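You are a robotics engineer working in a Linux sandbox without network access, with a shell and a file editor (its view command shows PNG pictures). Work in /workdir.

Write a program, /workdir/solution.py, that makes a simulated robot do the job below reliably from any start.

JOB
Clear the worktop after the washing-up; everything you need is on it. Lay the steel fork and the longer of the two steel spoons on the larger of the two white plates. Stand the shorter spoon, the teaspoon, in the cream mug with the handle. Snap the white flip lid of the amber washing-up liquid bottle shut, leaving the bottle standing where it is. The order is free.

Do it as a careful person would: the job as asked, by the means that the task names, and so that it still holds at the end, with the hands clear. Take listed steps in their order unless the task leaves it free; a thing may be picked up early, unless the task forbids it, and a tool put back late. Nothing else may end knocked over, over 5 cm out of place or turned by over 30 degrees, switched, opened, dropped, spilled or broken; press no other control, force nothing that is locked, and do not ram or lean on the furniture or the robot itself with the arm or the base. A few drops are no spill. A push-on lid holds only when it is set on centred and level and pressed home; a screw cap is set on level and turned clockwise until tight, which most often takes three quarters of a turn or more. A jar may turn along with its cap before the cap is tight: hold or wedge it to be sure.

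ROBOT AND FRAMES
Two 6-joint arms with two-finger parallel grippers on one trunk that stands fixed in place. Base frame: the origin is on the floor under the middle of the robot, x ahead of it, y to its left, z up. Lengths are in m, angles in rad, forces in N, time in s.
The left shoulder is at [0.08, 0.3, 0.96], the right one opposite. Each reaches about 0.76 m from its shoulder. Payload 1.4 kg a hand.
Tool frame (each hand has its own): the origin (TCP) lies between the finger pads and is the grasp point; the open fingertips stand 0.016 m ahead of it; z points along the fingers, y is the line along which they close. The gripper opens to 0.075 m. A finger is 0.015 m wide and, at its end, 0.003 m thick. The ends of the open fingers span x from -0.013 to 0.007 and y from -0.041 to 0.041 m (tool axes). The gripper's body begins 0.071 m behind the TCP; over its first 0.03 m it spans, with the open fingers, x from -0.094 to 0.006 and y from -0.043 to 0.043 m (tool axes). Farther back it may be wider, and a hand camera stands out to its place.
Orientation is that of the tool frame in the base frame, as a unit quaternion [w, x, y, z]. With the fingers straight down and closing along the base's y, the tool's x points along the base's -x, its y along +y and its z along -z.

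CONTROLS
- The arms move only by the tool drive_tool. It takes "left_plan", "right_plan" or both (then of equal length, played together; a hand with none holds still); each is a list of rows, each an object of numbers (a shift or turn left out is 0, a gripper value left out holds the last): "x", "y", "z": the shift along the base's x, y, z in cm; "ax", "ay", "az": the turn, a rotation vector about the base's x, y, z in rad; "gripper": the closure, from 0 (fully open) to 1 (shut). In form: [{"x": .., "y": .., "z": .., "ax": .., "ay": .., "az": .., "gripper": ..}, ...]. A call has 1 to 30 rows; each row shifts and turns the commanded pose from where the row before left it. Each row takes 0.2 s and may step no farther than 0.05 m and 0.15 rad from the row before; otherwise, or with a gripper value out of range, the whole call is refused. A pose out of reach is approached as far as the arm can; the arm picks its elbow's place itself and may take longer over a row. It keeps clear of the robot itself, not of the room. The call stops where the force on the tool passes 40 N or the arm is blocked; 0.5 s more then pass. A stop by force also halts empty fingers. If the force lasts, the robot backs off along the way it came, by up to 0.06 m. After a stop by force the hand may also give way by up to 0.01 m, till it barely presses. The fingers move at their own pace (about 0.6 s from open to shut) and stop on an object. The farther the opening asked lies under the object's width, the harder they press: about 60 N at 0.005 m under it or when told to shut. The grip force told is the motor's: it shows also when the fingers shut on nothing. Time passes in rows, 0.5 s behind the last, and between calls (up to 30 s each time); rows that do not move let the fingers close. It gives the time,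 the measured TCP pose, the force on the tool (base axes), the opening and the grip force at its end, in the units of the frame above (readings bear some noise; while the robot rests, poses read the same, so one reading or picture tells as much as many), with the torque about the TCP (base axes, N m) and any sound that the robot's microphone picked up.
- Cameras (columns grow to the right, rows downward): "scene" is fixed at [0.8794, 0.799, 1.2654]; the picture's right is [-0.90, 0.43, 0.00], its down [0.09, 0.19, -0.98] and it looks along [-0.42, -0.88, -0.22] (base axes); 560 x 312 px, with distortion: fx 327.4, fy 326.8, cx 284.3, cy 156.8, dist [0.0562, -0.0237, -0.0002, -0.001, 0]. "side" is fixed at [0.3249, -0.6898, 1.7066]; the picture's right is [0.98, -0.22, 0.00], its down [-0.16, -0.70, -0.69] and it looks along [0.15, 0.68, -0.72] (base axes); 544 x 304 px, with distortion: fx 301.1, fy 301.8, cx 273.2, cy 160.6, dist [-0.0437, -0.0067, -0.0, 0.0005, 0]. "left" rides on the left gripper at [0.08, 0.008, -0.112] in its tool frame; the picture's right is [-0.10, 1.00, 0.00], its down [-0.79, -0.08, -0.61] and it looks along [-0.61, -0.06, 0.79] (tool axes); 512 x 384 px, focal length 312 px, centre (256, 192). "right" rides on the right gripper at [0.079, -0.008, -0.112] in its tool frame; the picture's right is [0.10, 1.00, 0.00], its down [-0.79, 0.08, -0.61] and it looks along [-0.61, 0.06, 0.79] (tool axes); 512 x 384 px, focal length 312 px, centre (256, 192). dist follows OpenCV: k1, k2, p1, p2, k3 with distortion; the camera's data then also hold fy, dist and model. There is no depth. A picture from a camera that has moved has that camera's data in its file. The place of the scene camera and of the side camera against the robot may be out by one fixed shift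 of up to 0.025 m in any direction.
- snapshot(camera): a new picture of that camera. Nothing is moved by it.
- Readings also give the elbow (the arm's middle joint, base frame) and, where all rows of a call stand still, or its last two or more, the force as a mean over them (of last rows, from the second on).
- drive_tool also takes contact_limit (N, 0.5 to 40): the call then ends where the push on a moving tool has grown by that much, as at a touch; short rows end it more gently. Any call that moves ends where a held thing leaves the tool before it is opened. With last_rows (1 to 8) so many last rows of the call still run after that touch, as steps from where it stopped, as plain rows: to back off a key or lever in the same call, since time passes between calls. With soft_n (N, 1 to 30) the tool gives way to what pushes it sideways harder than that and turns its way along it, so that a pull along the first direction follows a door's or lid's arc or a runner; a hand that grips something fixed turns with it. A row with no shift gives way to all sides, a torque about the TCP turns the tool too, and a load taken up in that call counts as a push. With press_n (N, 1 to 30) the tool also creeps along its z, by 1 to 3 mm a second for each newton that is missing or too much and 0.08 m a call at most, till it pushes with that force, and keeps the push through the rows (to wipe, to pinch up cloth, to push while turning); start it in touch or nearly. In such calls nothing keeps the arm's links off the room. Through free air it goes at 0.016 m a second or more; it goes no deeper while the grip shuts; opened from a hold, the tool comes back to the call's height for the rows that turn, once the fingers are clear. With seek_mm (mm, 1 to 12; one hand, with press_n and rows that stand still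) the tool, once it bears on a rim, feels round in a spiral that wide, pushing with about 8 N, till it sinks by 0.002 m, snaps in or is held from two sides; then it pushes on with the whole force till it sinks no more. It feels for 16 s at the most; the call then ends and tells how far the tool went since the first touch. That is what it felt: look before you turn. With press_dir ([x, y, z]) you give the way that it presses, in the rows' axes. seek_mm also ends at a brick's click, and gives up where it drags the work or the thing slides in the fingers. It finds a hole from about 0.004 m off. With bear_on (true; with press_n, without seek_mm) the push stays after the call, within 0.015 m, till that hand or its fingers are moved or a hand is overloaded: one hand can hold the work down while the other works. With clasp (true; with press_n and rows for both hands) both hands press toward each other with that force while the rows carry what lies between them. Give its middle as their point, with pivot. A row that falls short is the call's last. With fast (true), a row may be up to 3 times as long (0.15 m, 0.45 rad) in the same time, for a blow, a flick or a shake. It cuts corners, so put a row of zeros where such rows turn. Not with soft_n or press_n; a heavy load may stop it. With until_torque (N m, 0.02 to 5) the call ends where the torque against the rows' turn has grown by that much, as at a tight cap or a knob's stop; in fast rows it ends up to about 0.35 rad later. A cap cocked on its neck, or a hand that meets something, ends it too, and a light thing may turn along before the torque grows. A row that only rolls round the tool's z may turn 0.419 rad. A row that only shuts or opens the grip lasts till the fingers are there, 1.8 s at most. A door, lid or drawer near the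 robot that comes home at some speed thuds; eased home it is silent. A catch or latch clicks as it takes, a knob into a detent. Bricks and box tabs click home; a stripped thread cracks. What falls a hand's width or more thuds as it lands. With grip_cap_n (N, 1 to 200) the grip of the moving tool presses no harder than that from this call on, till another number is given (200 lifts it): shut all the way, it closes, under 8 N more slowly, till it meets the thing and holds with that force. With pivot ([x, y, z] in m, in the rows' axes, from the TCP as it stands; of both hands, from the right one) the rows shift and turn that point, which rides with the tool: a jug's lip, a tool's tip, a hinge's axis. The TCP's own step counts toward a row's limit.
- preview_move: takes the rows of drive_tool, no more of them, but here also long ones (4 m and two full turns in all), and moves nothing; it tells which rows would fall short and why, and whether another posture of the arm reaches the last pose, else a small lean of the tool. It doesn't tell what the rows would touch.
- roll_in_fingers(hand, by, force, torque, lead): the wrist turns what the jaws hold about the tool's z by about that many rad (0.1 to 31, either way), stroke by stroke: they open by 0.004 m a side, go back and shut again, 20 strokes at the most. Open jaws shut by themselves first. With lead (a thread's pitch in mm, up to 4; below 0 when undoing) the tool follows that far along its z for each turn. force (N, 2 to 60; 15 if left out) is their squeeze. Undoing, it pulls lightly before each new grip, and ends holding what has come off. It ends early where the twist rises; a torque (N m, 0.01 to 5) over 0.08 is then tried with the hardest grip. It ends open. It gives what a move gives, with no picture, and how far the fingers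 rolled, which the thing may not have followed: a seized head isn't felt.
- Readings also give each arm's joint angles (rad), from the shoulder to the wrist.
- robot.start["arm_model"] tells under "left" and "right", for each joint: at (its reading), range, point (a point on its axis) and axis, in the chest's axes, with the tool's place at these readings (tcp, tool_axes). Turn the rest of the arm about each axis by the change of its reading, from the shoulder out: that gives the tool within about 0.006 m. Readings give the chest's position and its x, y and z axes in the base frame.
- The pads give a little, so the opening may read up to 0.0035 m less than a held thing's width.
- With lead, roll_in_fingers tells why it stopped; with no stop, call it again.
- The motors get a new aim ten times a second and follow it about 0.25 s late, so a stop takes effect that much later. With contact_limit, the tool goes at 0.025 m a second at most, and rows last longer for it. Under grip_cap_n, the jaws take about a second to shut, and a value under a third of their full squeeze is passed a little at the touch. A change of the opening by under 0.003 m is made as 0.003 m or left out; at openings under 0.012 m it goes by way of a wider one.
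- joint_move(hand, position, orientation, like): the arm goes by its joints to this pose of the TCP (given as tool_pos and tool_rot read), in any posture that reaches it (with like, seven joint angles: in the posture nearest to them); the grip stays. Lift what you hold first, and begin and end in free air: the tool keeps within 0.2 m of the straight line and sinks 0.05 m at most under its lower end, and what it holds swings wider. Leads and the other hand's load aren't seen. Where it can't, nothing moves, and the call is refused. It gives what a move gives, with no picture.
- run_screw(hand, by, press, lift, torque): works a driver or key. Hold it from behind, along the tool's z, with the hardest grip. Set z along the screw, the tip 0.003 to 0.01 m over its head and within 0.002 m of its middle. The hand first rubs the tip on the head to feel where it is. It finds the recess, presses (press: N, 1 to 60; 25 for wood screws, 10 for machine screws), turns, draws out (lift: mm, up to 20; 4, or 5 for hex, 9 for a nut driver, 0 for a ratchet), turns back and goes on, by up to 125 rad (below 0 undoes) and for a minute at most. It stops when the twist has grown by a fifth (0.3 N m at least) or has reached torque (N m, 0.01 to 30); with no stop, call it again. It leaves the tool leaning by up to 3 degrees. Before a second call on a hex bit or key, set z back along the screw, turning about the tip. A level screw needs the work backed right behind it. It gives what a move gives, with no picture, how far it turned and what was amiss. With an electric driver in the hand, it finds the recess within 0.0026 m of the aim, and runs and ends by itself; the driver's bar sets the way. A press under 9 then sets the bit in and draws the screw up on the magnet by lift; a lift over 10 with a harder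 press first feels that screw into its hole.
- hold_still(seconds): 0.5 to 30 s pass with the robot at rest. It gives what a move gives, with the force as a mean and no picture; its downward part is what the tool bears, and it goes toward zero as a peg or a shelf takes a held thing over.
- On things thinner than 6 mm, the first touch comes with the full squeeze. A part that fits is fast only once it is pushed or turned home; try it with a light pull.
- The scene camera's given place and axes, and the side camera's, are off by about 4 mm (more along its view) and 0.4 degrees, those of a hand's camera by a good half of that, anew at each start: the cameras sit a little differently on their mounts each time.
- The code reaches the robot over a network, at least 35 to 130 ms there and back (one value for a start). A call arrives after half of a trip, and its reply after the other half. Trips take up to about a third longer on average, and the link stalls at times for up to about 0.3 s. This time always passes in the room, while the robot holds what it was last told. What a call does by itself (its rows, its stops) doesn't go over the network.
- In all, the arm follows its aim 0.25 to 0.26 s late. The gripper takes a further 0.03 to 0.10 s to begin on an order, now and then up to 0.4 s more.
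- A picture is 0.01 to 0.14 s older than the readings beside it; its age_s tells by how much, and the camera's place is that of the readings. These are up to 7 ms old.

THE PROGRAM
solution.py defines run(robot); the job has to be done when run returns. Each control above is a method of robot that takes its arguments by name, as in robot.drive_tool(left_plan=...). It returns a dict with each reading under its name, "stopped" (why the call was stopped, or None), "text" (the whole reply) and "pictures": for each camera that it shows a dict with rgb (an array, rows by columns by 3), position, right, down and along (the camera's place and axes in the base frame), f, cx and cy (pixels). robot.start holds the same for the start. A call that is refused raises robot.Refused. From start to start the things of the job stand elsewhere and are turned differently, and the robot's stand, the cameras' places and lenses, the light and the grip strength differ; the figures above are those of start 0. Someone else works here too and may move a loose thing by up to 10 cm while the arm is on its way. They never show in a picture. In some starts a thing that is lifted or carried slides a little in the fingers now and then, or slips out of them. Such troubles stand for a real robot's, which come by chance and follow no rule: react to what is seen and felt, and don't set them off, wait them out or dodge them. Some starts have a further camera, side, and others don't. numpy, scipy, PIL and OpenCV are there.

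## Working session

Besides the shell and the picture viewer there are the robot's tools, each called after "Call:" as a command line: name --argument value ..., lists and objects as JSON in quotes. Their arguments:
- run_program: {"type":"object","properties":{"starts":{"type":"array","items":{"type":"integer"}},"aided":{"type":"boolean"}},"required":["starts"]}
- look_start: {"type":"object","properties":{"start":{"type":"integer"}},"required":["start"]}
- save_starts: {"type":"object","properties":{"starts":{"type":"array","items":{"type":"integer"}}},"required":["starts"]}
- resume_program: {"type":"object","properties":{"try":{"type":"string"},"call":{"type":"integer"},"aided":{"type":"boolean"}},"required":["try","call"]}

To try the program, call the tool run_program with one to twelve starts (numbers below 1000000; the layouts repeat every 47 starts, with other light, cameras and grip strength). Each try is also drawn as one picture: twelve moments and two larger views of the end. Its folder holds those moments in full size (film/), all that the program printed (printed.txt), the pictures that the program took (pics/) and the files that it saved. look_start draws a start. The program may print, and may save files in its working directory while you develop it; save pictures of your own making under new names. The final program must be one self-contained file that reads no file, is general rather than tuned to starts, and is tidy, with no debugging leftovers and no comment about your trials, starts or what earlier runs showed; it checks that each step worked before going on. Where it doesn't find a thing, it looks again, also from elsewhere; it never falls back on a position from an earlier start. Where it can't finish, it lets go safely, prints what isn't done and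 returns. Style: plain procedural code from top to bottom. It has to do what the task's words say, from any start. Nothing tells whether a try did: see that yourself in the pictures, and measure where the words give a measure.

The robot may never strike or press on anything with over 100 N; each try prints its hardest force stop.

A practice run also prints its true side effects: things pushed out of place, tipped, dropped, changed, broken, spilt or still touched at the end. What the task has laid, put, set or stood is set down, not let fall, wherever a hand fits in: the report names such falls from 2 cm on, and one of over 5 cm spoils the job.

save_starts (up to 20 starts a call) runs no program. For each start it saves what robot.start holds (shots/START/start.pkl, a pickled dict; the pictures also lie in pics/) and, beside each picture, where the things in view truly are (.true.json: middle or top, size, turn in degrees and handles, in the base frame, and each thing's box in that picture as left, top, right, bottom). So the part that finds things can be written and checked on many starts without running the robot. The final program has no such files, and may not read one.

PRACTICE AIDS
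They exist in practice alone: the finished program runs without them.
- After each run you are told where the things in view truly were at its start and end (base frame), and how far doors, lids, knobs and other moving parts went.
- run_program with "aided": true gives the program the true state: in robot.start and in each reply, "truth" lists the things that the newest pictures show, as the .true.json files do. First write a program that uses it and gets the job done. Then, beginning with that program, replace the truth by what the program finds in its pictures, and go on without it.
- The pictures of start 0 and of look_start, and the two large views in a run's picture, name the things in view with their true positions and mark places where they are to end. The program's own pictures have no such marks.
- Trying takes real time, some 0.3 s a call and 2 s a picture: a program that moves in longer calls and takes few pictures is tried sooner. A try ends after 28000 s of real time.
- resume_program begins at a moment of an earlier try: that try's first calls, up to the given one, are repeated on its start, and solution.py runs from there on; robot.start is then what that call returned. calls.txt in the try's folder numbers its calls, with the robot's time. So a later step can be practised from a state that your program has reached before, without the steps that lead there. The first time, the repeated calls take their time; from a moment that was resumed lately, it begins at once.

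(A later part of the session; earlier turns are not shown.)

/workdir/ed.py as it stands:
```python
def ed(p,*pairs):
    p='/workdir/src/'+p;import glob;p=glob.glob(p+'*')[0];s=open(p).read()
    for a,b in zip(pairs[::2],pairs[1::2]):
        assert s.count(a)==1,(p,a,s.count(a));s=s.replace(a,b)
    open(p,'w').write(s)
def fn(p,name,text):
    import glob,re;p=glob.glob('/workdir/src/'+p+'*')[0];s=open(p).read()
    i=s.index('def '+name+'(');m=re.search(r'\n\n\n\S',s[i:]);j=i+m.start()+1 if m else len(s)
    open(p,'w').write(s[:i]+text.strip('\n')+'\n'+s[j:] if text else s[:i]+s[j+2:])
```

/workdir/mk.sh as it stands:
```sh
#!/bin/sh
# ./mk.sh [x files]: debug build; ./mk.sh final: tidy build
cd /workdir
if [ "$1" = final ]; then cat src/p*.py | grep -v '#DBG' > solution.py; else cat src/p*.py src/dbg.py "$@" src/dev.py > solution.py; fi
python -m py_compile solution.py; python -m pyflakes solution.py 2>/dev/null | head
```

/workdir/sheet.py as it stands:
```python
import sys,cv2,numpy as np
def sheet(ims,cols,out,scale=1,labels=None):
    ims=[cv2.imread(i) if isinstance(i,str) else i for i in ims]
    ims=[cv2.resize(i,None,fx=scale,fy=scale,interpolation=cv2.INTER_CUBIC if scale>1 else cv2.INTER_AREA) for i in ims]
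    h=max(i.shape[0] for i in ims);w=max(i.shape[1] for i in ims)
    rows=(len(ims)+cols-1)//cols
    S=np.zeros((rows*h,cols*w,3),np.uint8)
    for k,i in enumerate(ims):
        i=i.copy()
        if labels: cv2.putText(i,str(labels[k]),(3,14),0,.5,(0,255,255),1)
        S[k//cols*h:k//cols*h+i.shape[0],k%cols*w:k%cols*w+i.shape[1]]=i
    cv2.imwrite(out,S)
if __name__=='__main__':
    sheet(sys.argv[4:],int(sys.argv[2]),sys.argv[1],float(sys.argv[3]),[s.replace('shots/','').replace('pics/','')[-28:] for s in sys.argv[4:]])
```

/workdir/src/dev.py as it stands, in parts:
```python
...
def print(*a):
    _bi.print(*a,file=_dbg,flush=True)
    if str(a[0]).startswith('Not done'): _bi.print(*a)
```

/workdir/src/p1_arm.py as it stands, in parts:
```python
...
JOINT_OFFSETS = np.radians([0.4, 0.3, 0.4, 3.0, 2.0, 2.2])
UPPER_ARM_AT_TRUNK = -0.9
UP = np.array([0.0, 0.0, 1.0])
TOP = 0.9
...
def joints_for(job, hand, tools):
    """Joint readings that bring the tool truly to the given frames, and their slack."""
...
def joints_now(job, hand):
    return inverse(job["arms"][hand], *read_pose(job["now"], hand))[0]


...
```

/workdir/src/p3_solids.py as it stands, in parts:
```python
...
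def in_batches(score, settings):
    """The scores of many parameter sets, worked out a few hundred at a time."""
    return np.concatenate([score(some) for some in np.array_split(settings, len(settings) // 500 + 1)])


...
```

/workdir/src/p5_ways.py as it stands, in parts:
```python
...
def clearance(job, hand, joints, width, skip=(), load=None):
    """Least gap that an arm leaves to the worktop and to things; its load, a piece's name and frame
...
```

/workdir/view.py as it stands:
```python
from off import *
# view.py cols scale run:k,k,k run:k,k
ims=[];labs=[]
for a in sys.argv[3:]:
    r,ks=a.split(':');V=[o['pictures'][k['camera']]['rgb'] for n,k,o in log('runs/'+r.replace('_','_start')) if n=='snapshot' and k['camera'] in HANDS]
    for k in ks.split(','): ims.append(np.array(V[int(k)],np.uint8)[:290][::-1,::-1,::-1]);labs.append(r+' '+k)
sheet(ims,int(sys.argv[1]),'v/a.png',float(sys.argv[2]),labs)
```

```bash
cd /workdir && export OMP_NUM_THREADS=1 OPENBLAS_NUM_THREADS=1 && cat off.py | head -20; cat > t55.py <<'E'
import sys,off,dry
from off import *
k=float(sys.argv[1])
def strain(job, hand, tools, *body):
    joints, slack = joints_for(job, hand, tools)
    costs, within = np.full(slack.shape, np.inf), slack > 0.04
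    if within.any():
        gaps = in_batches(lambda some: clearance(job, hand, some, *body), joints[within])
        costs[within] = np.where(gaps > 0.004, 0.03 / slack[within] + (k/slack[within])**4 + 0.012 / (gaps + 1e-9), np.inf)
    return costs
B=[]
def st(job,hand,tag,tool):
    B.append((round(float(joints_now(job,hand)[2]-.24),2),tag))
vars(off).update(strain=strain,st=st)
import builtins
for s in range(37):
    B.clear();o=dry.dry(s);builtins.print(s,o,sorted(b for b in B if b[0]<.24),flush=True)
E
(timeout 570 python t55.py 0 > d1.txt 2>&1 &) ; timeout 570 python t55.py 0.07 > d2.txt 2>&1; sleep 5; wc -l d1.txt d2.txt; diff d1.txt d2.txt | grep '^[<>]' | sort -k2,2n -s | cut -c1-210
```

```text
import pickle,glob,os,sys,cv2,time,numpy as np
from sheet import sheet
from summ import things
np.set_printoptions(suppress=True,linewidth=200,precision=3)
for _f in sorted(glob.glob('/workdir/src/p*.py'))+['/workdir/src/dbg.py']: exec(compile(open(_f).read(),_f,'exec'))
def runs(n): return sorted(glob.glob(f'runs/{n:03d}_start*'),key=lambda s:int(s.split('start')[1].split('_')[0]))
def truth(run): return things(int(run.split('start')[1].split('_')[0])%47)
def log(run): return pickle.load(open(run+'/log.pkl','rb'))
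class Fake:
    def snapshot(s,camera): return s.o
def replay(run,upto=None,cache=True):
    f=f'{run}/job{upto}.pkl'
    if cache and os.path.exists(f): return pickle.load(open(f,'rb'))
    L=log(run);r=Fake();r.start=L[0][2]
    job={"robot": r, "now": r.start, "views": [], "ties": [], "things":{}, "arms": {h: describe_arm(r.start, h) for h in HANDS}}
    for i,(n,k,o) in enumerate(L):
        if n=='snapshot':
            if k['camera'] in HANDS:
                r.o=o;look(job,k['camera'])['call']=i
                if upto and len(job['views'])>=upto: break
  37 d1.txt
  37 d2.txt
  74 total
< 1 fo l B t20 b-9 s-14 p; sp l B t30 b-9 s-10 p; te r B t-10 b0 s-25 m; []
> 1 fo l B t-0 b-9 s-16 p; sp l H t30 b9 s-10 p; te r B t-10 b0 s-25 m; []
< 2 fo l B t20 b-4 s-14 p; sp l B t20 b0 s-11 p; te r B t-0 b0 s-23 m; []
> 2 fo l B t10 b-4 s-15 p; sp l H t-10 b4 s-7 p; te r B t10 b0 s-28 m; []
< 3 fo l H t0 b22 s6 p; sp r H t30 b-4 s-10 p; te r B t10 b0 s-28 m; [(0.2, 'over'), (0.21, 'lifted')]
> 3 fo l B t-10 b-22 s1 p; sp r H t30 b-4 s-10 p; te r B t10 b0 s-28 m; [(0.21, 'lifted')]
< 4 fo l B t20 b-15 s-13 p; sp l B t30 b-15 s-10 p; te r B t30 b9 s8 N; te r B t-10 b0 s-17 m; []
> 4 fo l B t20 b-15 s-13 p; sp l B t30 b-9 s-10 p; te r B t30 b9 s8 N; te r B t-10 b4 s-17 m; []
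< 5 fo l B t30 b-15 s4 p; sp l H t30 b4 s-10 p; te r H t0 b9 s10 N; te r B t-10 b0 s-17 m; []
> 5 fo l B t30 b-15 s4 p; sp l H t30 b4 s-10 p; te r H t0 b9 s10 N; te r B t-10 b0 s-25 m; []
< 6 fo l H t30 b0 s-15 p; sp l B t30 b-9 s-10 p; te r H t30 b0 s-32 m; [(0.23, 'lifted')]
> 6 fo l H t30 b0 s-15 p; sp l B t30 b-9 s-10 p; te r H t30 b4 s-32 m; [(0.23, 'lifted')]
< 7 fo l H t20 b-4 s-14 p; sp l B t20 b-9 s-10 p; te r B t0 b4 s-23 m; []
> 7 fo l H t20 b-4 s-14 p; sp l B t20 b-9 s-10 p; te r B t10 b0 s-28 m; []
< 8 fo l H t10 b-9 s-13 p; sp l H t-10 b9 s-7 p; te r B t-10 b0 s-17 m; []
> 8 fo l H t20 b-15 s4 p; sp l B t20 b-9 s-10 p; te r B t-10 b0 s-17 m; []
< 9 fo l B t10 b-4 s-15 p; sp l B t20 b-4 s-11 p; te r B t10 b-4 s-21 m; []
> 9 fo l B t10 b-4 s-15 p; sp l B t20 b-4 s-11 p; te r B t20 b0 s-13 N; te r B t-10 b0 s-17 m; []
< 12 fo l B t30 b0 s4 p; sp l H t30 b4 s-10 p; te r B t10 b0 s-28 m; [(0.21, 'over')]
> 12 fo l B t30 b0 s4 p; sp l H t30 b9 s-10 p; te r B t10 b0 s-28 m; []
< 16 fo l B t30 b-4 s4 p; sp l H t20 b0 s-9 p; te r B t20 b0 s-13 N; te r B t-10 b0 s-17 m; [(0.18, 'lifted')]
> 16 fo l B t30 b-9 s4 p; sp l H t20 b-4 s-9 p; te r B t20 b0 s-13 N; te r B t-10 b-4 s-17 m; []
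< 17 fo l B t20 b-9 s-14 p; sp l B t20 b-4 s-11 p; te r B t-0 b0 s-23 m; []
> 17 fo l B t20 b-9 s-14 p; sp l B t20 b-4 s-11 p; te r B t-0 b-4 s-23 m; []
< 18 fo l H t30 b-9 s-15 p; sp l B t10 b-15 s6 p; te r B t-10 b0 s-25 m; []
> 18 fo l H t30 b-9 s-15 p; sp l B t10 b-15 s6 p; te r B t-20 b0 s-26 m; []
< 20 fo l H t40 b-9 s4 p; sp l H t20 b0 s-9 p; te r H t0 b-4 s-12 N; te r B t-10 b0 s-25 m; []
> 20 fo l H t40 b-9 s4 p; sp l H t20 b0 s-9 p; te r H t-10 b-4 s-11 N; te r B t-10 b0 s-17 m; []
< 23 fo l H t40 b0 s-15 p; sp l B t20 b0 s-11 p; te r B t40 b9 s8 N; te r B t-10 b4 s-17 m; []
> 23 fo l H t40 b0 s-15 p; sp l B t20 b0 s-11 p; te r B t40 b9 s-11 N; te r B t-10 b4 s-17 m; []
< 24 fo l B t30 b4 s4 p; sp l B t30 b-4 s-10 p; te r H t30 b0 s-32 m; [(0.15, 'lifted')]
> 24 fo l B t30 b9 s4 p; sp l H t20 b9 s-10 p; te r H t30 b-4 s-32 m; [(0.22, 'lifted')]
< 30 fo l B t10 b-9 s-15 p; sp l H t0 b4 s-8 p; te r B t-10 b-4 s-17 m; []
> 30 fo l B t10 b-9 s-15 p; sp l H t-10 b4 s-7 p; te r B t-0 b-4 s-23 m; []
< 32 fo l H t20 b-15 s4 p; sp l B t20 b-4 s-11 p; te r H t10 b0 s-14 N; te r B t-10 b0 s-25 m; []
> 32 fo l H t20 b-15 s4 p; sp l B t20 b-4 s-11 p; te r H t20 b0 s-15 N; te r B t-10 b0 s-25 m; []
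< 34 fo l B t10 b-9 s-15 p; sp l B t20 b0 s-11 p; te r H t30 b0 s-32 m; []
> 34 fo l B t10 b-9 s-15 p; sp l B t20 b-4 s-11 p; te r H t30 b0 s-32 m; []
```

```bash
cd /workdir && export OMP_NUM_THREADS=1 OPENBLAS_NUM_THREADS=1 && sed -i 's|(k/slack\[within\])\*\*4|np.exp((k-joints[within,2])/0.04)|' t55.py && (timeout 570 python t55.py 0.46 > d3.txt 2>&1 &) ; cd /workdir; export OMP_NUM_THREADS=1 OPENBLAS_NUM_THREADS=1; timeout 570 python t55.py 0.435 > d2.txt 2>&1; sleep 5; wc -l d2.txt d3.txt; diff d1.txt d2.txt | grep '^[<>]' | sort -k2,2n -s | cut -c1-210; echo;  diff d2.txt d3.txt | grep '^[>]' | cut -c1-210; grep -v '\[\]$' d3.txt
```

```text
  37 d2.txt
  36 d3.txt
  73 total
< 3 fo l H t0 b22 s6 p; sp r H t30 b-4 s-10 p; te r B t10 b0 s-28 m; [(0.2, 'over'), (0.21, 'lifted')]
> 3 fo l B t-10 b-22 s1 p; sp r H t30 b-4 s-10 p; te r B t10 b0 s-28 m; [(0.21, 'lifted')]
< 4 fo l B t20 b-15 s-13 p; sp l B t30 b-15 s-10 p; te r B t30 b9 s8 N; te r B t-10 b0 s-17 m; []
> 4 fo l B t20 b-15 s-13 p; sp l B t30 b-9 s-10 p; te r B t30 b9 s8 N; te r B t-10 b0 s-17 m; []
< 6 fo l H t30 b0 s-15 p; sp l B t30 b-9 s-10 p; te r H t30 b0 s-32 m; [(0.23, 'lifted')]
> 6 fo l H t30 b-4 s-15 p; sp l B t30 b-9 s-10 p; te r H t30 b0 s-32 m; []
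< 12 fo l B t30 b0 s4 p; sp l H t30 b4 s-10 p; te r B t10 b0 s-28 m; [(0.21, 'over')]
> 12 fo l B t30 b0 s4 p; sp l H t30 b9 s-10 p; te r B t10 b0 s-28 m; []
< 16 fo l B t30 b-4 s4 p; sp l H t20 b0 s-9 p; te r B t20 b0 s-13 N; te r B t-10 b0 s-17 m; [(0.18, 'lifted')]
> 16 fo l B t30 b-9 s4 p; sp l H t20 b0 s-9 p; te r B t20 b0 s-13 N; te r B t-10 b0 s-17 m; []
< 24 fo l B t30 b4 s4 p; sp l B t30 b-4 s-10 p; te r H t30 b0 s-32 m; [(0.15, 'lifted')]
> 24 fo l B t30 b9 s4 p; sp l B t30 b-4 s-10 p; te r H t30 b0 s-32 m; [(0.22, 'lifted')]

> 3 fo l B t-10 b-22 s1 p; sp r H t30 b-9 s-10 p; te r B t10 b0 s-28 m; []
> 8 fo l H t10 b-9 s-13 p; sp l H t-10 b9 s10 p; te r B t-10 b0 s-17 m; []
> 12 fo l B t30 b4 s4 p; sp l H t30 b9 s-10 p; te r B t10 b0 s-28 m; []
> 24 fo l B t30 b9 s4 p; sp l H t30 b9 s-10 p; te r H t30 b0 s-32 m; [(0.22, 'lifted')]
> 32 fo l H t20 b-15 s4 p; sp l H t-10 b4 s-7 p; te r H t10 b0 s-14 N; te r B t-10 b0 s-25 m; []
24 fo l B t30 b9 s4 p; sp l H t30 b9 s-10 p; te r H t30 b0 s-32 m; [(0.22, 'lifted')]
```

```bash
cd /workdir && grep -c ELBOW_STRETCHED src/p1_arm.py src/p5_ways.py; python - <<'E'
from ed import *
if 'ELBOW_STRETCHED' not in open('/workdir/src/p1_arm.py').read():
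    ed('p1','UPPER_ARM_AT_TRUNK = -0.9\n','UPPER_ARM_AT_TRUNK, ELBOW_STRETCHED = -0.9, 0.435\n')
    fn('p5','strain','''
def strain(job, hand, tools, *body):
    """How near each tool frame is to the arm's limits and to things; infinite where too near."""
    joints, slack = joints_for(job, hand, tools)
    costs, within = np.full(slack.shape, np.inf), slack > 0.04
    if within.any():
        gaps = in_batches(lambda some: clearance(job, hand, some, *body), joints[within])
        costs[within] = np.where(gaps > 0.004, 0.03 / slack[within] + 0.012 / (gaps + 1e-9), np.inf)
    return costs + np.exp((ELBOW_STRETCHED - joints[..., 2]) / 0.04)
''')
E
./mk.sh; grep -n ELBOW_STRETCHED solution.py
```

```text
src/p1_arm.py:0
src/p5_ways.py:0
17:UPPER_ARM_AT_TRUNK, ELBOW_STRETCHED = -0.9, 0.435
942:    return costs + np.exp((ELBOW_STRETCHED - joints[..., 2]) / 0.04)
```

Call:
run_program --starts '[144,153,118,113,115,116,119,120]'

```text
start 144: the program ran to its end; ended at 417 s after 215 calls; force stops 0; side effects: none; picture: runs/035_start144/film.png
truly, at the start (base frame, m): fork middle [0.562, 0.116, 0.911], turned -86.0 degrees; dinner plate middle [0.5, -0.133, 0.912], turned -90.0 degrees; spoon middle [0.42, 0.124, 0.909], turned 94.0 degrees; teaspoon middle [0.452, -0.324, 0.907], turned 163.0 degrees; mug top [0.483, -0.443, 0.907], turned -56.0 degrees; flip lid of the washing-up liquid middle [0.714, -0.183, 1.113], turned to 70.0 degrees (shut 0.0, open 150.0); spray bottle middle [0.5, 0.303, 1.035], turned -90.0 degrees; mug middle [0.493, -0.458, 0.947], turned -56.0 degrees; spray bottle trigger middle [0.5, 0.339, 1.125], turned to -0.0 degrees (shut 0.0, open 20.0); side plate middle [0.71, 0.255, 0.91], turned -90.0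 degrees; middle cupboard drawer middle [0.675, -0.47, 0.777], slid to 0.0 (shut 0.0, open 0.665); top drawer unit drawer middle [0.675, 0.09, 0.777], slid to 0.0 (shut 0.0, open 0.665); washing-up liquid middle [0.716, -0.197, 0.997], turned 9.0 degrees
truly, at the end (base frame, m): fork middle [0.515, -0.119, 0.923], turned -45.0 degrees; dinner plate middle [0.5, -0.133, 0.912], turned -90.0 degrees; spoon middle [0.481, -0.16, 0.926], turned -45.0 degrees; teaspoon middle [0.494, -0.457, 0.969], turned 132.0 degrees; mug top [0.483, -0.443, 0.907], turned -56.0 degrees; flip lid of the washing-up liquid middle [0.716, -0.198, 1.101], turned to -0.0 degrees (shut 0.0, open 150.0); mug middle [0.493, -0.458, 0.947], turned -56.0 degrees; spray bottle trigger middle [0.5, 0.339, 1.125], turned to -0.0 degrees (shut 0.0, open 20.0); spray bottle middle [0.5, 0.303, 1.035], turned -90.0 degrees
truly, parts that move: flip lid of the washing-up liquid turns from 0 (shut) to 150 (open) degrees: 70 at the start, -0 to 70 on the way, -0 at the end; spray bottle trigger turns from 0 (shut) to 20 (open) degrees: -0 at the start, -0 to -0 on the way, -0 at the end; middle cupboard drawer slides from 0 (shut) to 665 (open) mm: 0 at the start, 0 to 0 on the way, 0 at the end; top drawer unit drawer slides from 0 (shut) to 665 (open) mm: 0 at the start, 0 to 0 on the way, 0 at the end; second drawer unit drawer slides from 0 (shut) to 665 (open) mm: 0 at the start, 0 to 0 on the way, 0 at the end

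start 153: the program ran to its end; ended at 349 s after 190 calls; force stops 0; side effects: none; picture: runs/035_start153/film.png
truly, at the start (base frame, m): fork middle [0.609, 0.257, 0.911], turned 170.0 degrees; dinner plate middle [0.55, 0.017, 0.912], turned -90.0 degrees; spoon middle [0.452, 0.304, 0.909], turned -87.0 degrees; teaspoon middle [0.479, -0.22, 0.907], turned 160.0 degrees; flip lid of the washing-up liquid middle [0.757, -0.088, 1.113], turned to 70.0 degrees (shut 0.0, open 150.0); mug middle [0.494, -0.38, 0.947], turned -175.0 degrees; spray bottle middle [0.55, 0.453, 1.035], turned -90.0 degrees; spray bottle trigger middle [0.55, 0.489, 1.125], turned to -0.0 degrees (shut 0.0, open 20.0); middle cupboard drawer middle [0.725, -0.32, 0.777], slid to 0.0 (shut 0.0, open 0.665); top drawer unit drawer middle [0.725, 0.24, 0.777], slid to 0.0 (shut 0.0, open 0.665)
truly, at the end (base frame, m): fork middle [0.531, 0.006, 0.923], turned 121.0 degrees; dinner plate middle [0.55, 0.017, 0.912], turned -90.0 degrees; spoon middle [0.575, 0.044, 0.926], turned -43.0 degrees; teaspoon middle [0.524, -0.39, 0.968], turned 141.0 degrees; mug top [0.512, -0.378, 0.907], turned -174.0 degrees; flip lid of the washing-up liquid middle [0.75, -0.075, 1.101], turned to -0.0 degrees (shut 0.0, open 150.0); mug middle [0.494, -0.38, 0.947], turned -174.0 degrees; spray bottle middle [0.55, 0.453, 1.035], turned -90.0 degrees; spray bottle trigger middle [0.55, 0.489, 1.125], turned to -0.0 degrees (shut 0.0, open 20.0)
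truly, parts that move: flip lid of the washing-up liquid turns from 0 (shut) to 150 (open) degrees: 70 at the start, -0 to 70 on the way, -0 at the end; spray bottle trigger turns from 0 (shut) to 20 (open) degrees: -0 at the start, -0 to -0 on the way, -0 at the end; middle cupboard drawer slides from 0 (shut) to 665 (open) mm: 0 at the start, 0 to 0 on the way, 0 at the end; top drawer unit drawer slides from 0 (shut) to 665 (open) mm: 0 at the start, 0 to 0 on the way, 0 at the end; second drawer unit drawer slides from 0 (shut) to 665 (open) mm: 0 at the start, 0 to 0 on the way, 0 at the end

start 118: the program ran to its end; ended at 432 s after 238 calls; force stops 0; side effects: none; picture: runs/035_start118/film.png
truly, at the start (base frame, m): fork middle [0.625, 0.191, 0.911], turned 165.0 degrees; dinner plate middle [0.5, -0.033, 0.912], turned -90.0 degrees; spoon middle [0.416, 0.286, 0.909], turned -88.0 degrees; teaspoon middle [0.496, -0.292, 0.907], turned 2.0 degrees; mug top [0.538, -0.447, 0.907], turned -35.0 degrees; flip lid of the washing-up liquid middle [0.75, -0.125, 1.113], turned to 70.0 degrees (shut 0.0, open 150.0); spray bottle middle [0.5, 0.403, 1.035], turned -90.0 degrees; mug middle [0.553, -0.457, 0.947], turned -35.0 degrees; spray bottle trigger middle [0.5, 0.439, 1.125], turned to -0.0 degrees (shut 0.0, open 20.0); middle cupboard drawer middle [0.675, -0.37, 0.777], slid to 0.0 (shut 0.0, open 0.665); top drawer unit drawer middle [0.675, 0.19, 0.777], slid to 0.0 (shut 0.0, open 0.665); side plate middle [0.71, 0.355, 0.91], turned -90.0 degrees
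truly, at the end (base frame, m): fork middle [0.493, -0.052, 0.922], turned 151.0 degrees; dinner plate middle [0.5, -0.032, 0.912], turned -90.0 degrees; spoon middle [0.518, -0.005, 0.924], turned 151.0 degrees; teaspoon middle [0.56, -0.442, 0.971], turned -170.0 degrees; mug top [0.538, -0.447, 0.907], turned -35.0 degrees; flip lid of the washing-up liquid middle [0.765, -0.122, 1.101], turned to -0.0 degrees (shut 0.0, open 150.0); spray bottle middle [0.5, 0.403, 1.035], turned -90.0 degrees; spray bottle trigger middle [0.5, 0.439, 1.125], turned to -0.0 degrees (shut 0.0, open 20.0); mug middle [0.553, -0.457, 0.947], turned -35.0 degrees
truly, parts that move: flip lid of the washing-up liquid turns from 0 (shut) to 150 (open) degrees: 70 at the start, -0 to 70 on the way, -0 at the end; spray bottle trigger turns from 0 (shut) to 20 (open) degrees: -0 at the start, -0 to -0 on the way, -0 at the end; middle cupboard drawer slides from 0 (shut) to 665 (open) mm: 0 at the start, 0 to 0 on the way, 0 at the end; top drawer unit drawer slides from 0 (shut) to 665 (open) mm: 0 at the start, 0 to 0 on the way, 0 at the end; tank lid turns from 0 (shut) to 160 (open) degrees: 141.2 at the start, 141.2 to 141.2 on the way, 141.2 at the end

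start 113: the program ran to its end; ended at 376 s after 195 calls; force stops 0; side effects: none; picture: runs/035_start113/film.png
truly, at the start (base frame, m): fork middle [0.42, 0.163, 0.911], turned 80.0 degrees; dinner plate middle [0.5, -0.133, 0.912], turned -90.0 degrees; spoon middle [0.49, 0.13, 0.909], turned -90.0 degrees; teaspoon middle [0.408, -0.489, 0.907], turned -96.0 degrees; mug top [0.509, -0.578, 0.907], turned 110.0 degrees; flip lid of the washing-up liquid middle [0.759, -0.204, 1.113], turned to 70.0 degrees (shut 0.0, open 150.0); spray bottle middle [0.5, 0.303, 1.035], turned -90.0 degrees; spray bottle trigger middle [0.5, 0.339, 1.125], turned to -0.0 degrees (shut 0.0, open 20.0); mug middle [0.503, -0.561, 0.947], turned 110.0 degrees; side plate middle [0.71, 0.255, 0.91], turned -90.0 degrees; middle cupboard drawer middle [0.675, -0.47, 0.777], slid to 0.0 (shut 0.0, open 0.665); top drawer unit drawer middle [0.675, 0.09, 0.777], slid to 0.0 (shut 0.0, open 0.665)
truly, at the end (base frame, m): fork middle [0.515, -0.152, 0.923], turned 43.0 degrees; dinner plate middle [0.5, -0.132, 0.912], turned -90.0 degrees; spoon middle [0.475, -0.082, 0.928], turned -161.0 degrees; teaspoon middle [0.533, -0.573, 0.972], turned -177.0 degrees; mug top [0.509, -0.578, 0.907], turned 110.0 degrees; flip lid of the washing-up liquid middle [0.744, -0.205, 1.101], turned to -0.0 degrees (shut 0.0, open 150.0); spray bottle trigger middle [0.5, 0.339, 1.125], turned to -0.0 degrees (shut 0.0, open 20.0); spray bottle middle [0.5, 0.303, 1.035], turned -90.0 degrees; mug middle [0.503, -0.561, 0.947], turned 110.0 degrees
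truly, parts that move: flip lid of the washing-up liquid turns from 0 (shut) to 150 (open) degrees: 70 at the start, -0 to 71.6 on the way, -0 at the end; spray bottle trigger turns from 0 (shut) to 20 (open) degrees: -0 at the start, -0 to -0 on the way, -0 at the end; middle cupboard drawer slides from 0 (shut) to 665 (open) mm: 0 at the start, 0 to 0 on the way, 0 at the end; top drawer unit drawer slides from 0 (shut) to 665 (open) mm: 0 at the start, 0 to 0 on the way, 0 at the end; second drawer unit drawer slides from 0 (shut) to 665 (open) mm: 0 at the start, 0 to 0 on the way, 0 at the end; tank lid turns from 0 (shut) to 160 (open) degrees: 141.2 at the start, 141.2 to 141.2 on the way, 141.2 at the end

start 115: the program ran to its end; ended at 400 s after 209 calls; force stops 0; side effects: none; picture: runs/035_start115/film.png
truly, at the start (base frame, m): fork middle [0.571, 0.288, 0.911], turned -93.0 degrees; dinner plate middle [0.5, -0.033, 0.912], turned -90.0 degrees; spoon middle [0.385, 0.275, 0.909], turned 91.0 degrees; teaspoon middle [0.418, -0.256, 0.907], turned 128.0 degrees; mug top [0.486, -0.413, 0.907], turned 19.0 degrees; flip lid of the washing-up liquid middle [0.704, -0.094, 1.113], turned to 70.0 degrees (shut 0.0, open 150.0); mug middle [0.503, -0.407, 0.947], turned 19.0 degrees; spray bottle middle [0.5, 0.403, 1.035], turned -90.0 degrees; spray bottle trigger middle [0.5, 0.439, 1.125], turned to -0.0 degrees (shut 0.0, open 20.0); middle cupboard drawer middle [0.675, -0.37, 0.777], slid to 0.0 (shut 0.0, open 0.665); top drawer unit drawer middle [0.675, 0.19, 0.777], slid to 0.0 (shut 0.0, open 0.665); side plate middle [0.71, 0.355, 0.91], turned -90.0 degrees
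truly, at the end (base frame, m): fork middle [0.516, -0.046, 0.923], turned -155.0 degrees; dinner plate middle [0.5, -0.032, 0.912], turned -90.0 degrees; spoon middle [0.486, -0.007, 0.925], turned 32.0 degrees; teaspoon middle [0.497, -0.427, 0.969], turned 128.0 degrees; mug top [0.486, -0.413, 0.907], turned 19.0 degrees; flip lid of the washing-up liquid middle [0.698, -0.08, 1.101], turned to -0.0 degrees (shut 0.0, open 150.0); spray bottle middle [0.5, 0.403, 1.035], turned -90.0 degrees; spray bottle trigger middle [0.5, 0.439, 1.125], turned to -0.0 degrees (shut 0.0, open 20.0); mug middle [0.503, -0.407, 0.947], turned 19.0 degrees
truly, parts that move: flip lid of the washing-up liquid turns from 0 (shut) to 150 (open) degrees: 70 at the start, -0 to 70 on the way, -0 at the end; spray bottle trigger turns from 0 (shut) to 20 (open) degrees: -0 at the start, -0 to -0 on the way, -0 at the end; middle cupboard drawer slides from 0 (shut) to 665 (open) mm: 0 at the start, 0 to 0 on the way, 0 at the end; top drawer unit drawer slides from 0 (shut) to 665 (open) mm: 0 at the start, 0 to 0 on the way, 0 at the end

start 116: the program ran to its end; ended at 360 s after 193 calls; force stops 0; side effects: none; picture: runs/035_start116/film.png
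truly, at the start (base frame, m): fork middle [0.525, 0.201, 0.911], turned -90.0 degrees; dinner plate middle [0.477, -0.05, 0.912], turned -90.0 degrees; spoon middle [0.49, 0.23, 0.909], turned -90.0 degrees; teaspoon middle [0.398, -0.291, 0.907], turned 51.0 degrees; mug top [0.551, -0.269, 0.907], turned -56.0 degrees; flip lid of the washing-up liquid middle [0.713, -0.09, 1.113], turned to 70.0 degrees (shut 0.0, open 150.0); spray bottle middle [0.5, 0.403, 1.035], turned -90.0 degrees; mug middle [0.561, -0.284, 0.947], turned -56.0 degrees; spray bottle trigger middle [0.5, 0.439, 1.125], turned to -0.0 degrees (shut 0.0, open 20.0); middle cupboard drawer middle [0.675, -0.37, 0.777], slid to 0.0 (shut 0.0, open 0.665); top drawer unit drawer middle [0.675, 0.19, 0.777], slid to 0.0 (shut 0.0, open 0.665); side plate middle [0.71, 0.355, 0.91], turned -90.0 degrees
truly, at the end (base frame, m): fork middle [0.451, -0.024, 0.923], turned -120.0 degrees; dinner plate middle [0.477, -0.05, 0.912], turned -90.0 degrees; spoon middle [0.493, -0.053, 0.921], turned -132.0 degrees; teaspoon middle [0.571, -0.275, 0.971], turned 158.0 degrees; mug top [0.551, -0.269, 0.907], turned -56.0 degrees; flip lid of the washing-up liquid middle [0.711, -0.075, 1.101], turned to -0.0 degrees (shut 0.0, open 150.0); spray bottle middle [0.5, 0.403, 1.035], turned -90.0 degrees; spray bottle trigger middle [0.5, 0.439, 1.125], turned to -0.0 degrees (shut 0.0, open 20.0); mug middle [0.561, -0.284, 0.947], turned -56.0 degrees
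truly, parts that move: flip lid of the washing-up liquid turns from 0 (shut) to 150 (open) degrees: 70 at the start, -0 to 70 on the way, -0 at the end; spray bottle trigger turns from 0 (shut) to 20 (open) degrees: -0 at the start, -0 to -0 on the way, -0 at the end; middle cupboard drawer slides from 0 (shut) to 665 (open) mm: 0 at the start, 0 to 0 on the way, 0 at the end; top drawer unit drawer slides from 0 (shut) to 665 (open) mm: 0 at the start, 0 to 0 on the way, 0 at the end

start 119: the program ran to its end; ended at 318 s after 173 calls; force stops 0; side effects: none; picture: runs/035_start119/film.png
truly, at the start (base frame, m): fork middle [0.464, 0.473, 0.911], turned 70.0 degrees; dinner plate middle [0.45, 0.217, 0.912], turned -90.0 degrees; spoon middle [0.346, 0.542, 0.909], turned -115.0 degrees; teaspoon middle [0.451, -0.027, 0.907], turned 113.0 degrees; mug top [0.53, -0.214, 0.907], turned 165.0 degrees; flip lid of the washing-up liquid middle [0.702, 0.142, 1.113], turned to 70.0 degrees (shut 0.0, open 150.0); spray bottle middle [0.45, 0.653, 1.035], turned -90.0 degrees; mug middle [0.513, -0.209, 0.947], turned 165.0 degrees
truly, at the end (base frame, m): fork middle [0.461, 0.199, 0.923], turned 30.0 degrees; dinner plate middle [0.45, 0.217, 0.912], turned -90.0 degrees; spoon middle [0.445, 0.249, 0.921], turned -148.0 degrees; teaspoon middle [0.54, -0.23, 0.969], turned 141.0 degrees; mug top [0.53, -0.214, 0.907], turned 165.0 degrees; flip lid of the washing-up liquid middle [0.689, 0.134, 1.101], turned to -0.0 degrees (shut 0.0, open 150.0); spray bottle middle [0.45, 0.653, 1.035], turned -90.0 degrees; mug middle [0.513, -0.209, 0.947], turned 165.0 degrees
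truly, parts that move: flip lid of the washing-up liquid turns from 0 (shut) to 150 (open) degrees: 70 at the start, 0 to 70 on the way, -0 at the end; spray bottle trigger turns from 0 (shut) to 20 (open) degrees: -0 at the start, -0 to -0 on the way, -0 at the end; tank lid turns from 0 (shut) to 160 (open) degrees: 141.2 at the start, 141.2 to 141.2 on the way, 141.2 at the end; second drawer unit drawer slides from 0 (shut) to 665 (open) mm: 0 at the start, 0 to 0 on the way, 0 at the end; top drawer unit drawer slides from 0 (shut) to 665 (open) mm: 0 at the start, 0 to 0 on the way, 0 at the end; middle cupboard drawer slides from 0 (shut) to 665 (open) mm: 0 at the start, 0 to 0 on the way, 0 at the end

start 120: the program ran to its end; ended at 342 s after 175 calls; force stops 0; side effects: none; picture: runs/035_start120/film.png
truly, at the start (base frame, m): fork middle [0.407, 0.234, 0.911], turned 112.0 degrees; dinner plate middle [0.5, -0.033, 0.912], turned -90.0 degrees; spoon middle [0.499, 0.235, 0.909], turned 97.0 degrees; teaspoon middle [0.516, -0.263, 0.907], turned 35.0 degrees; mug top [0.51, -0.455, 0.907], turned -113.0 degrees; flip lid of the washing-up liquid middle [0.737, -0.121, 1.113], turned to 70.0 degrees (shut 0.0, open 150.0); spray bottle middle [0.5, 0.403, 1.035], turned -90.0 degrees; mug middle [0.503, -0.472, 0.947], turned -113.0 degrees; middle cupboard drawer middle [0.675, -0.37, 0.777], slid to 0.0 (shut 0.0, open 0.665); top drawer unit drawer middle [0.675, 0.19, 0.777], slid to 0.0 (shut 0.0, open 0.665); side plate middle [0.71, 0.355, 0.91], turned -90.0 degrees
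truly, at the end (base frame, m): fork middle [0.502, -0.058, 0.923], turned 166.0 degrees; dinner plate middle [0.5, -0.033, 0.912], turned -90.0 degrees; spoon middle [0.497, 0.017, 0.928], turned 10.0 degrees; teaspoon middle [0.512, -0.475, 0.97], turned 101.0 degrees; mug top [0.51, -0.455, 0.907], turned -113.0 degrees; flip lid of the washing-up liquid middle [0.752, -0.119, 1.101], turned to -0.0 degrees (shut 0.0, open 150.0); spray bottle middle [0.5, 0.403, 1.035], turned -90.0 degrees; mug middle [0.503, -0.472, 0.947], turned -113.0 degrees
truly, parts that move: flip lid of the washing-up liquid turns from 0 (shut) to 150 (open) degrees: 70 at the start, -0 to 70 on the way, -0 at the end; middle cupboard drawer slides from 0 (shut) to 665 (open) mm: 0 at the start, 0 to 0 on the way, 0 at the end; top drawer unit drawer slides from 0 (shut) to 665 (open) mm: 0 at the start, 0 to 0 on the way, 0 at the end; spray bottle trigger turns from 0 (shut) to 20 (open) degrees: -0 at the start, -0 to -0 on the way, -0 at the end; second drawer unit drawer slides from 0 (shut) to 665 (open) mm: 0 at the start, 0 to 0 on the way, 0 at the end; tank lid turns from 0 (shut) to 160 (open) degrees: 141.2 at the start, 141.2 to 141.2 on the way, 141.2 at the end
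```

```bash
cd /workdir && python anom.py 35 | cut -c1-170; for s in 113 120 144; do grep "confirm plate" runs/035_start$s/dbg.txt | tail -1; done; python view.py 3 1 $(for s in 113 120 144; do echo 035_$s:$(grep "confirm plate" runs/035_start$s/dbg.txt | tail -1 | sed 's/.* v\([0-9]*\) .*/\1/'); done)
```

```text
## 035_start113
== fork right H t40 b0 s-15 plate
  lifted c90 tipz 29 err [ -2 -2 -16] [-1.4 1.3 -0.1] F [-1. 0. -2.] w 0.0065 57.2
## 035_start115
== fork left B t30 b-15 s4 plate
  confirm fork v21 [ 2 6 -62] seen 0.89 score 0.0
  == fork left B t20 b-22 s4 plate
## 035_start116
== teaspoon right B t-20 b0 s-26 mug
  confirm spoon v45 [ -9 -7 -52] seen 1.0 score 0.3
## 035_start118
== teaspoon right H t30 b-4 s-32 mug
  confirm teaspoon v37 [ 1 -1 0] seen 1.0 score -0.02
  MISSED c151 tipz 18 err [-10 2 18] [-0.1 -0.3 0. ] F [0. 1. 3.] w 0.0262 0.1
  == teaspoon right H t20 b0 s-15 None
  == teaspoon right B t-10 b0 s-25 mug
  confirm fork v56 [ 9 -7 73] seen 1.0 score 0.31
## 035_start119
== teaspoon right B t-10 b9 s-18 mug
  confirm spoon v45 [1 1 0] seen 0.96 score 0.32
## 035_start120
== teaspoon right H t30 b0 s-32 mug
  confirm fork v44 [10 -4 42] seen 1.0 score 0.33
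## 035_start144
== fork left B t-10 b-15 s1 plate
  !!call 96 stopped in row 7 (left hand): the held thing left the tool; the commanded pose is now the measured one None
  over c96 tipz 67 err [ 64 122 21] [-1.2 1.1 17. ] F [ 3. -1. 2.] w 0.0 39.2
  == fork left H t40 b4 s-13 plate
  confirm fork v26 [ 0 2 -42] seen 0.89 score 0.38
== spoon right H t30 b-4 s-10 plate
  confirm spoon v33 [1 0 0] seen 0.93 score 0.37
## 035_start153
  confirm plate v43 [0 1 0] seen 0.81 score 0.86
  confirm plate v43 [0 1 0] seen 0.97 score 0.81
  confirm plate v48 [0 0 0] seen 0.81 score 0.86
```

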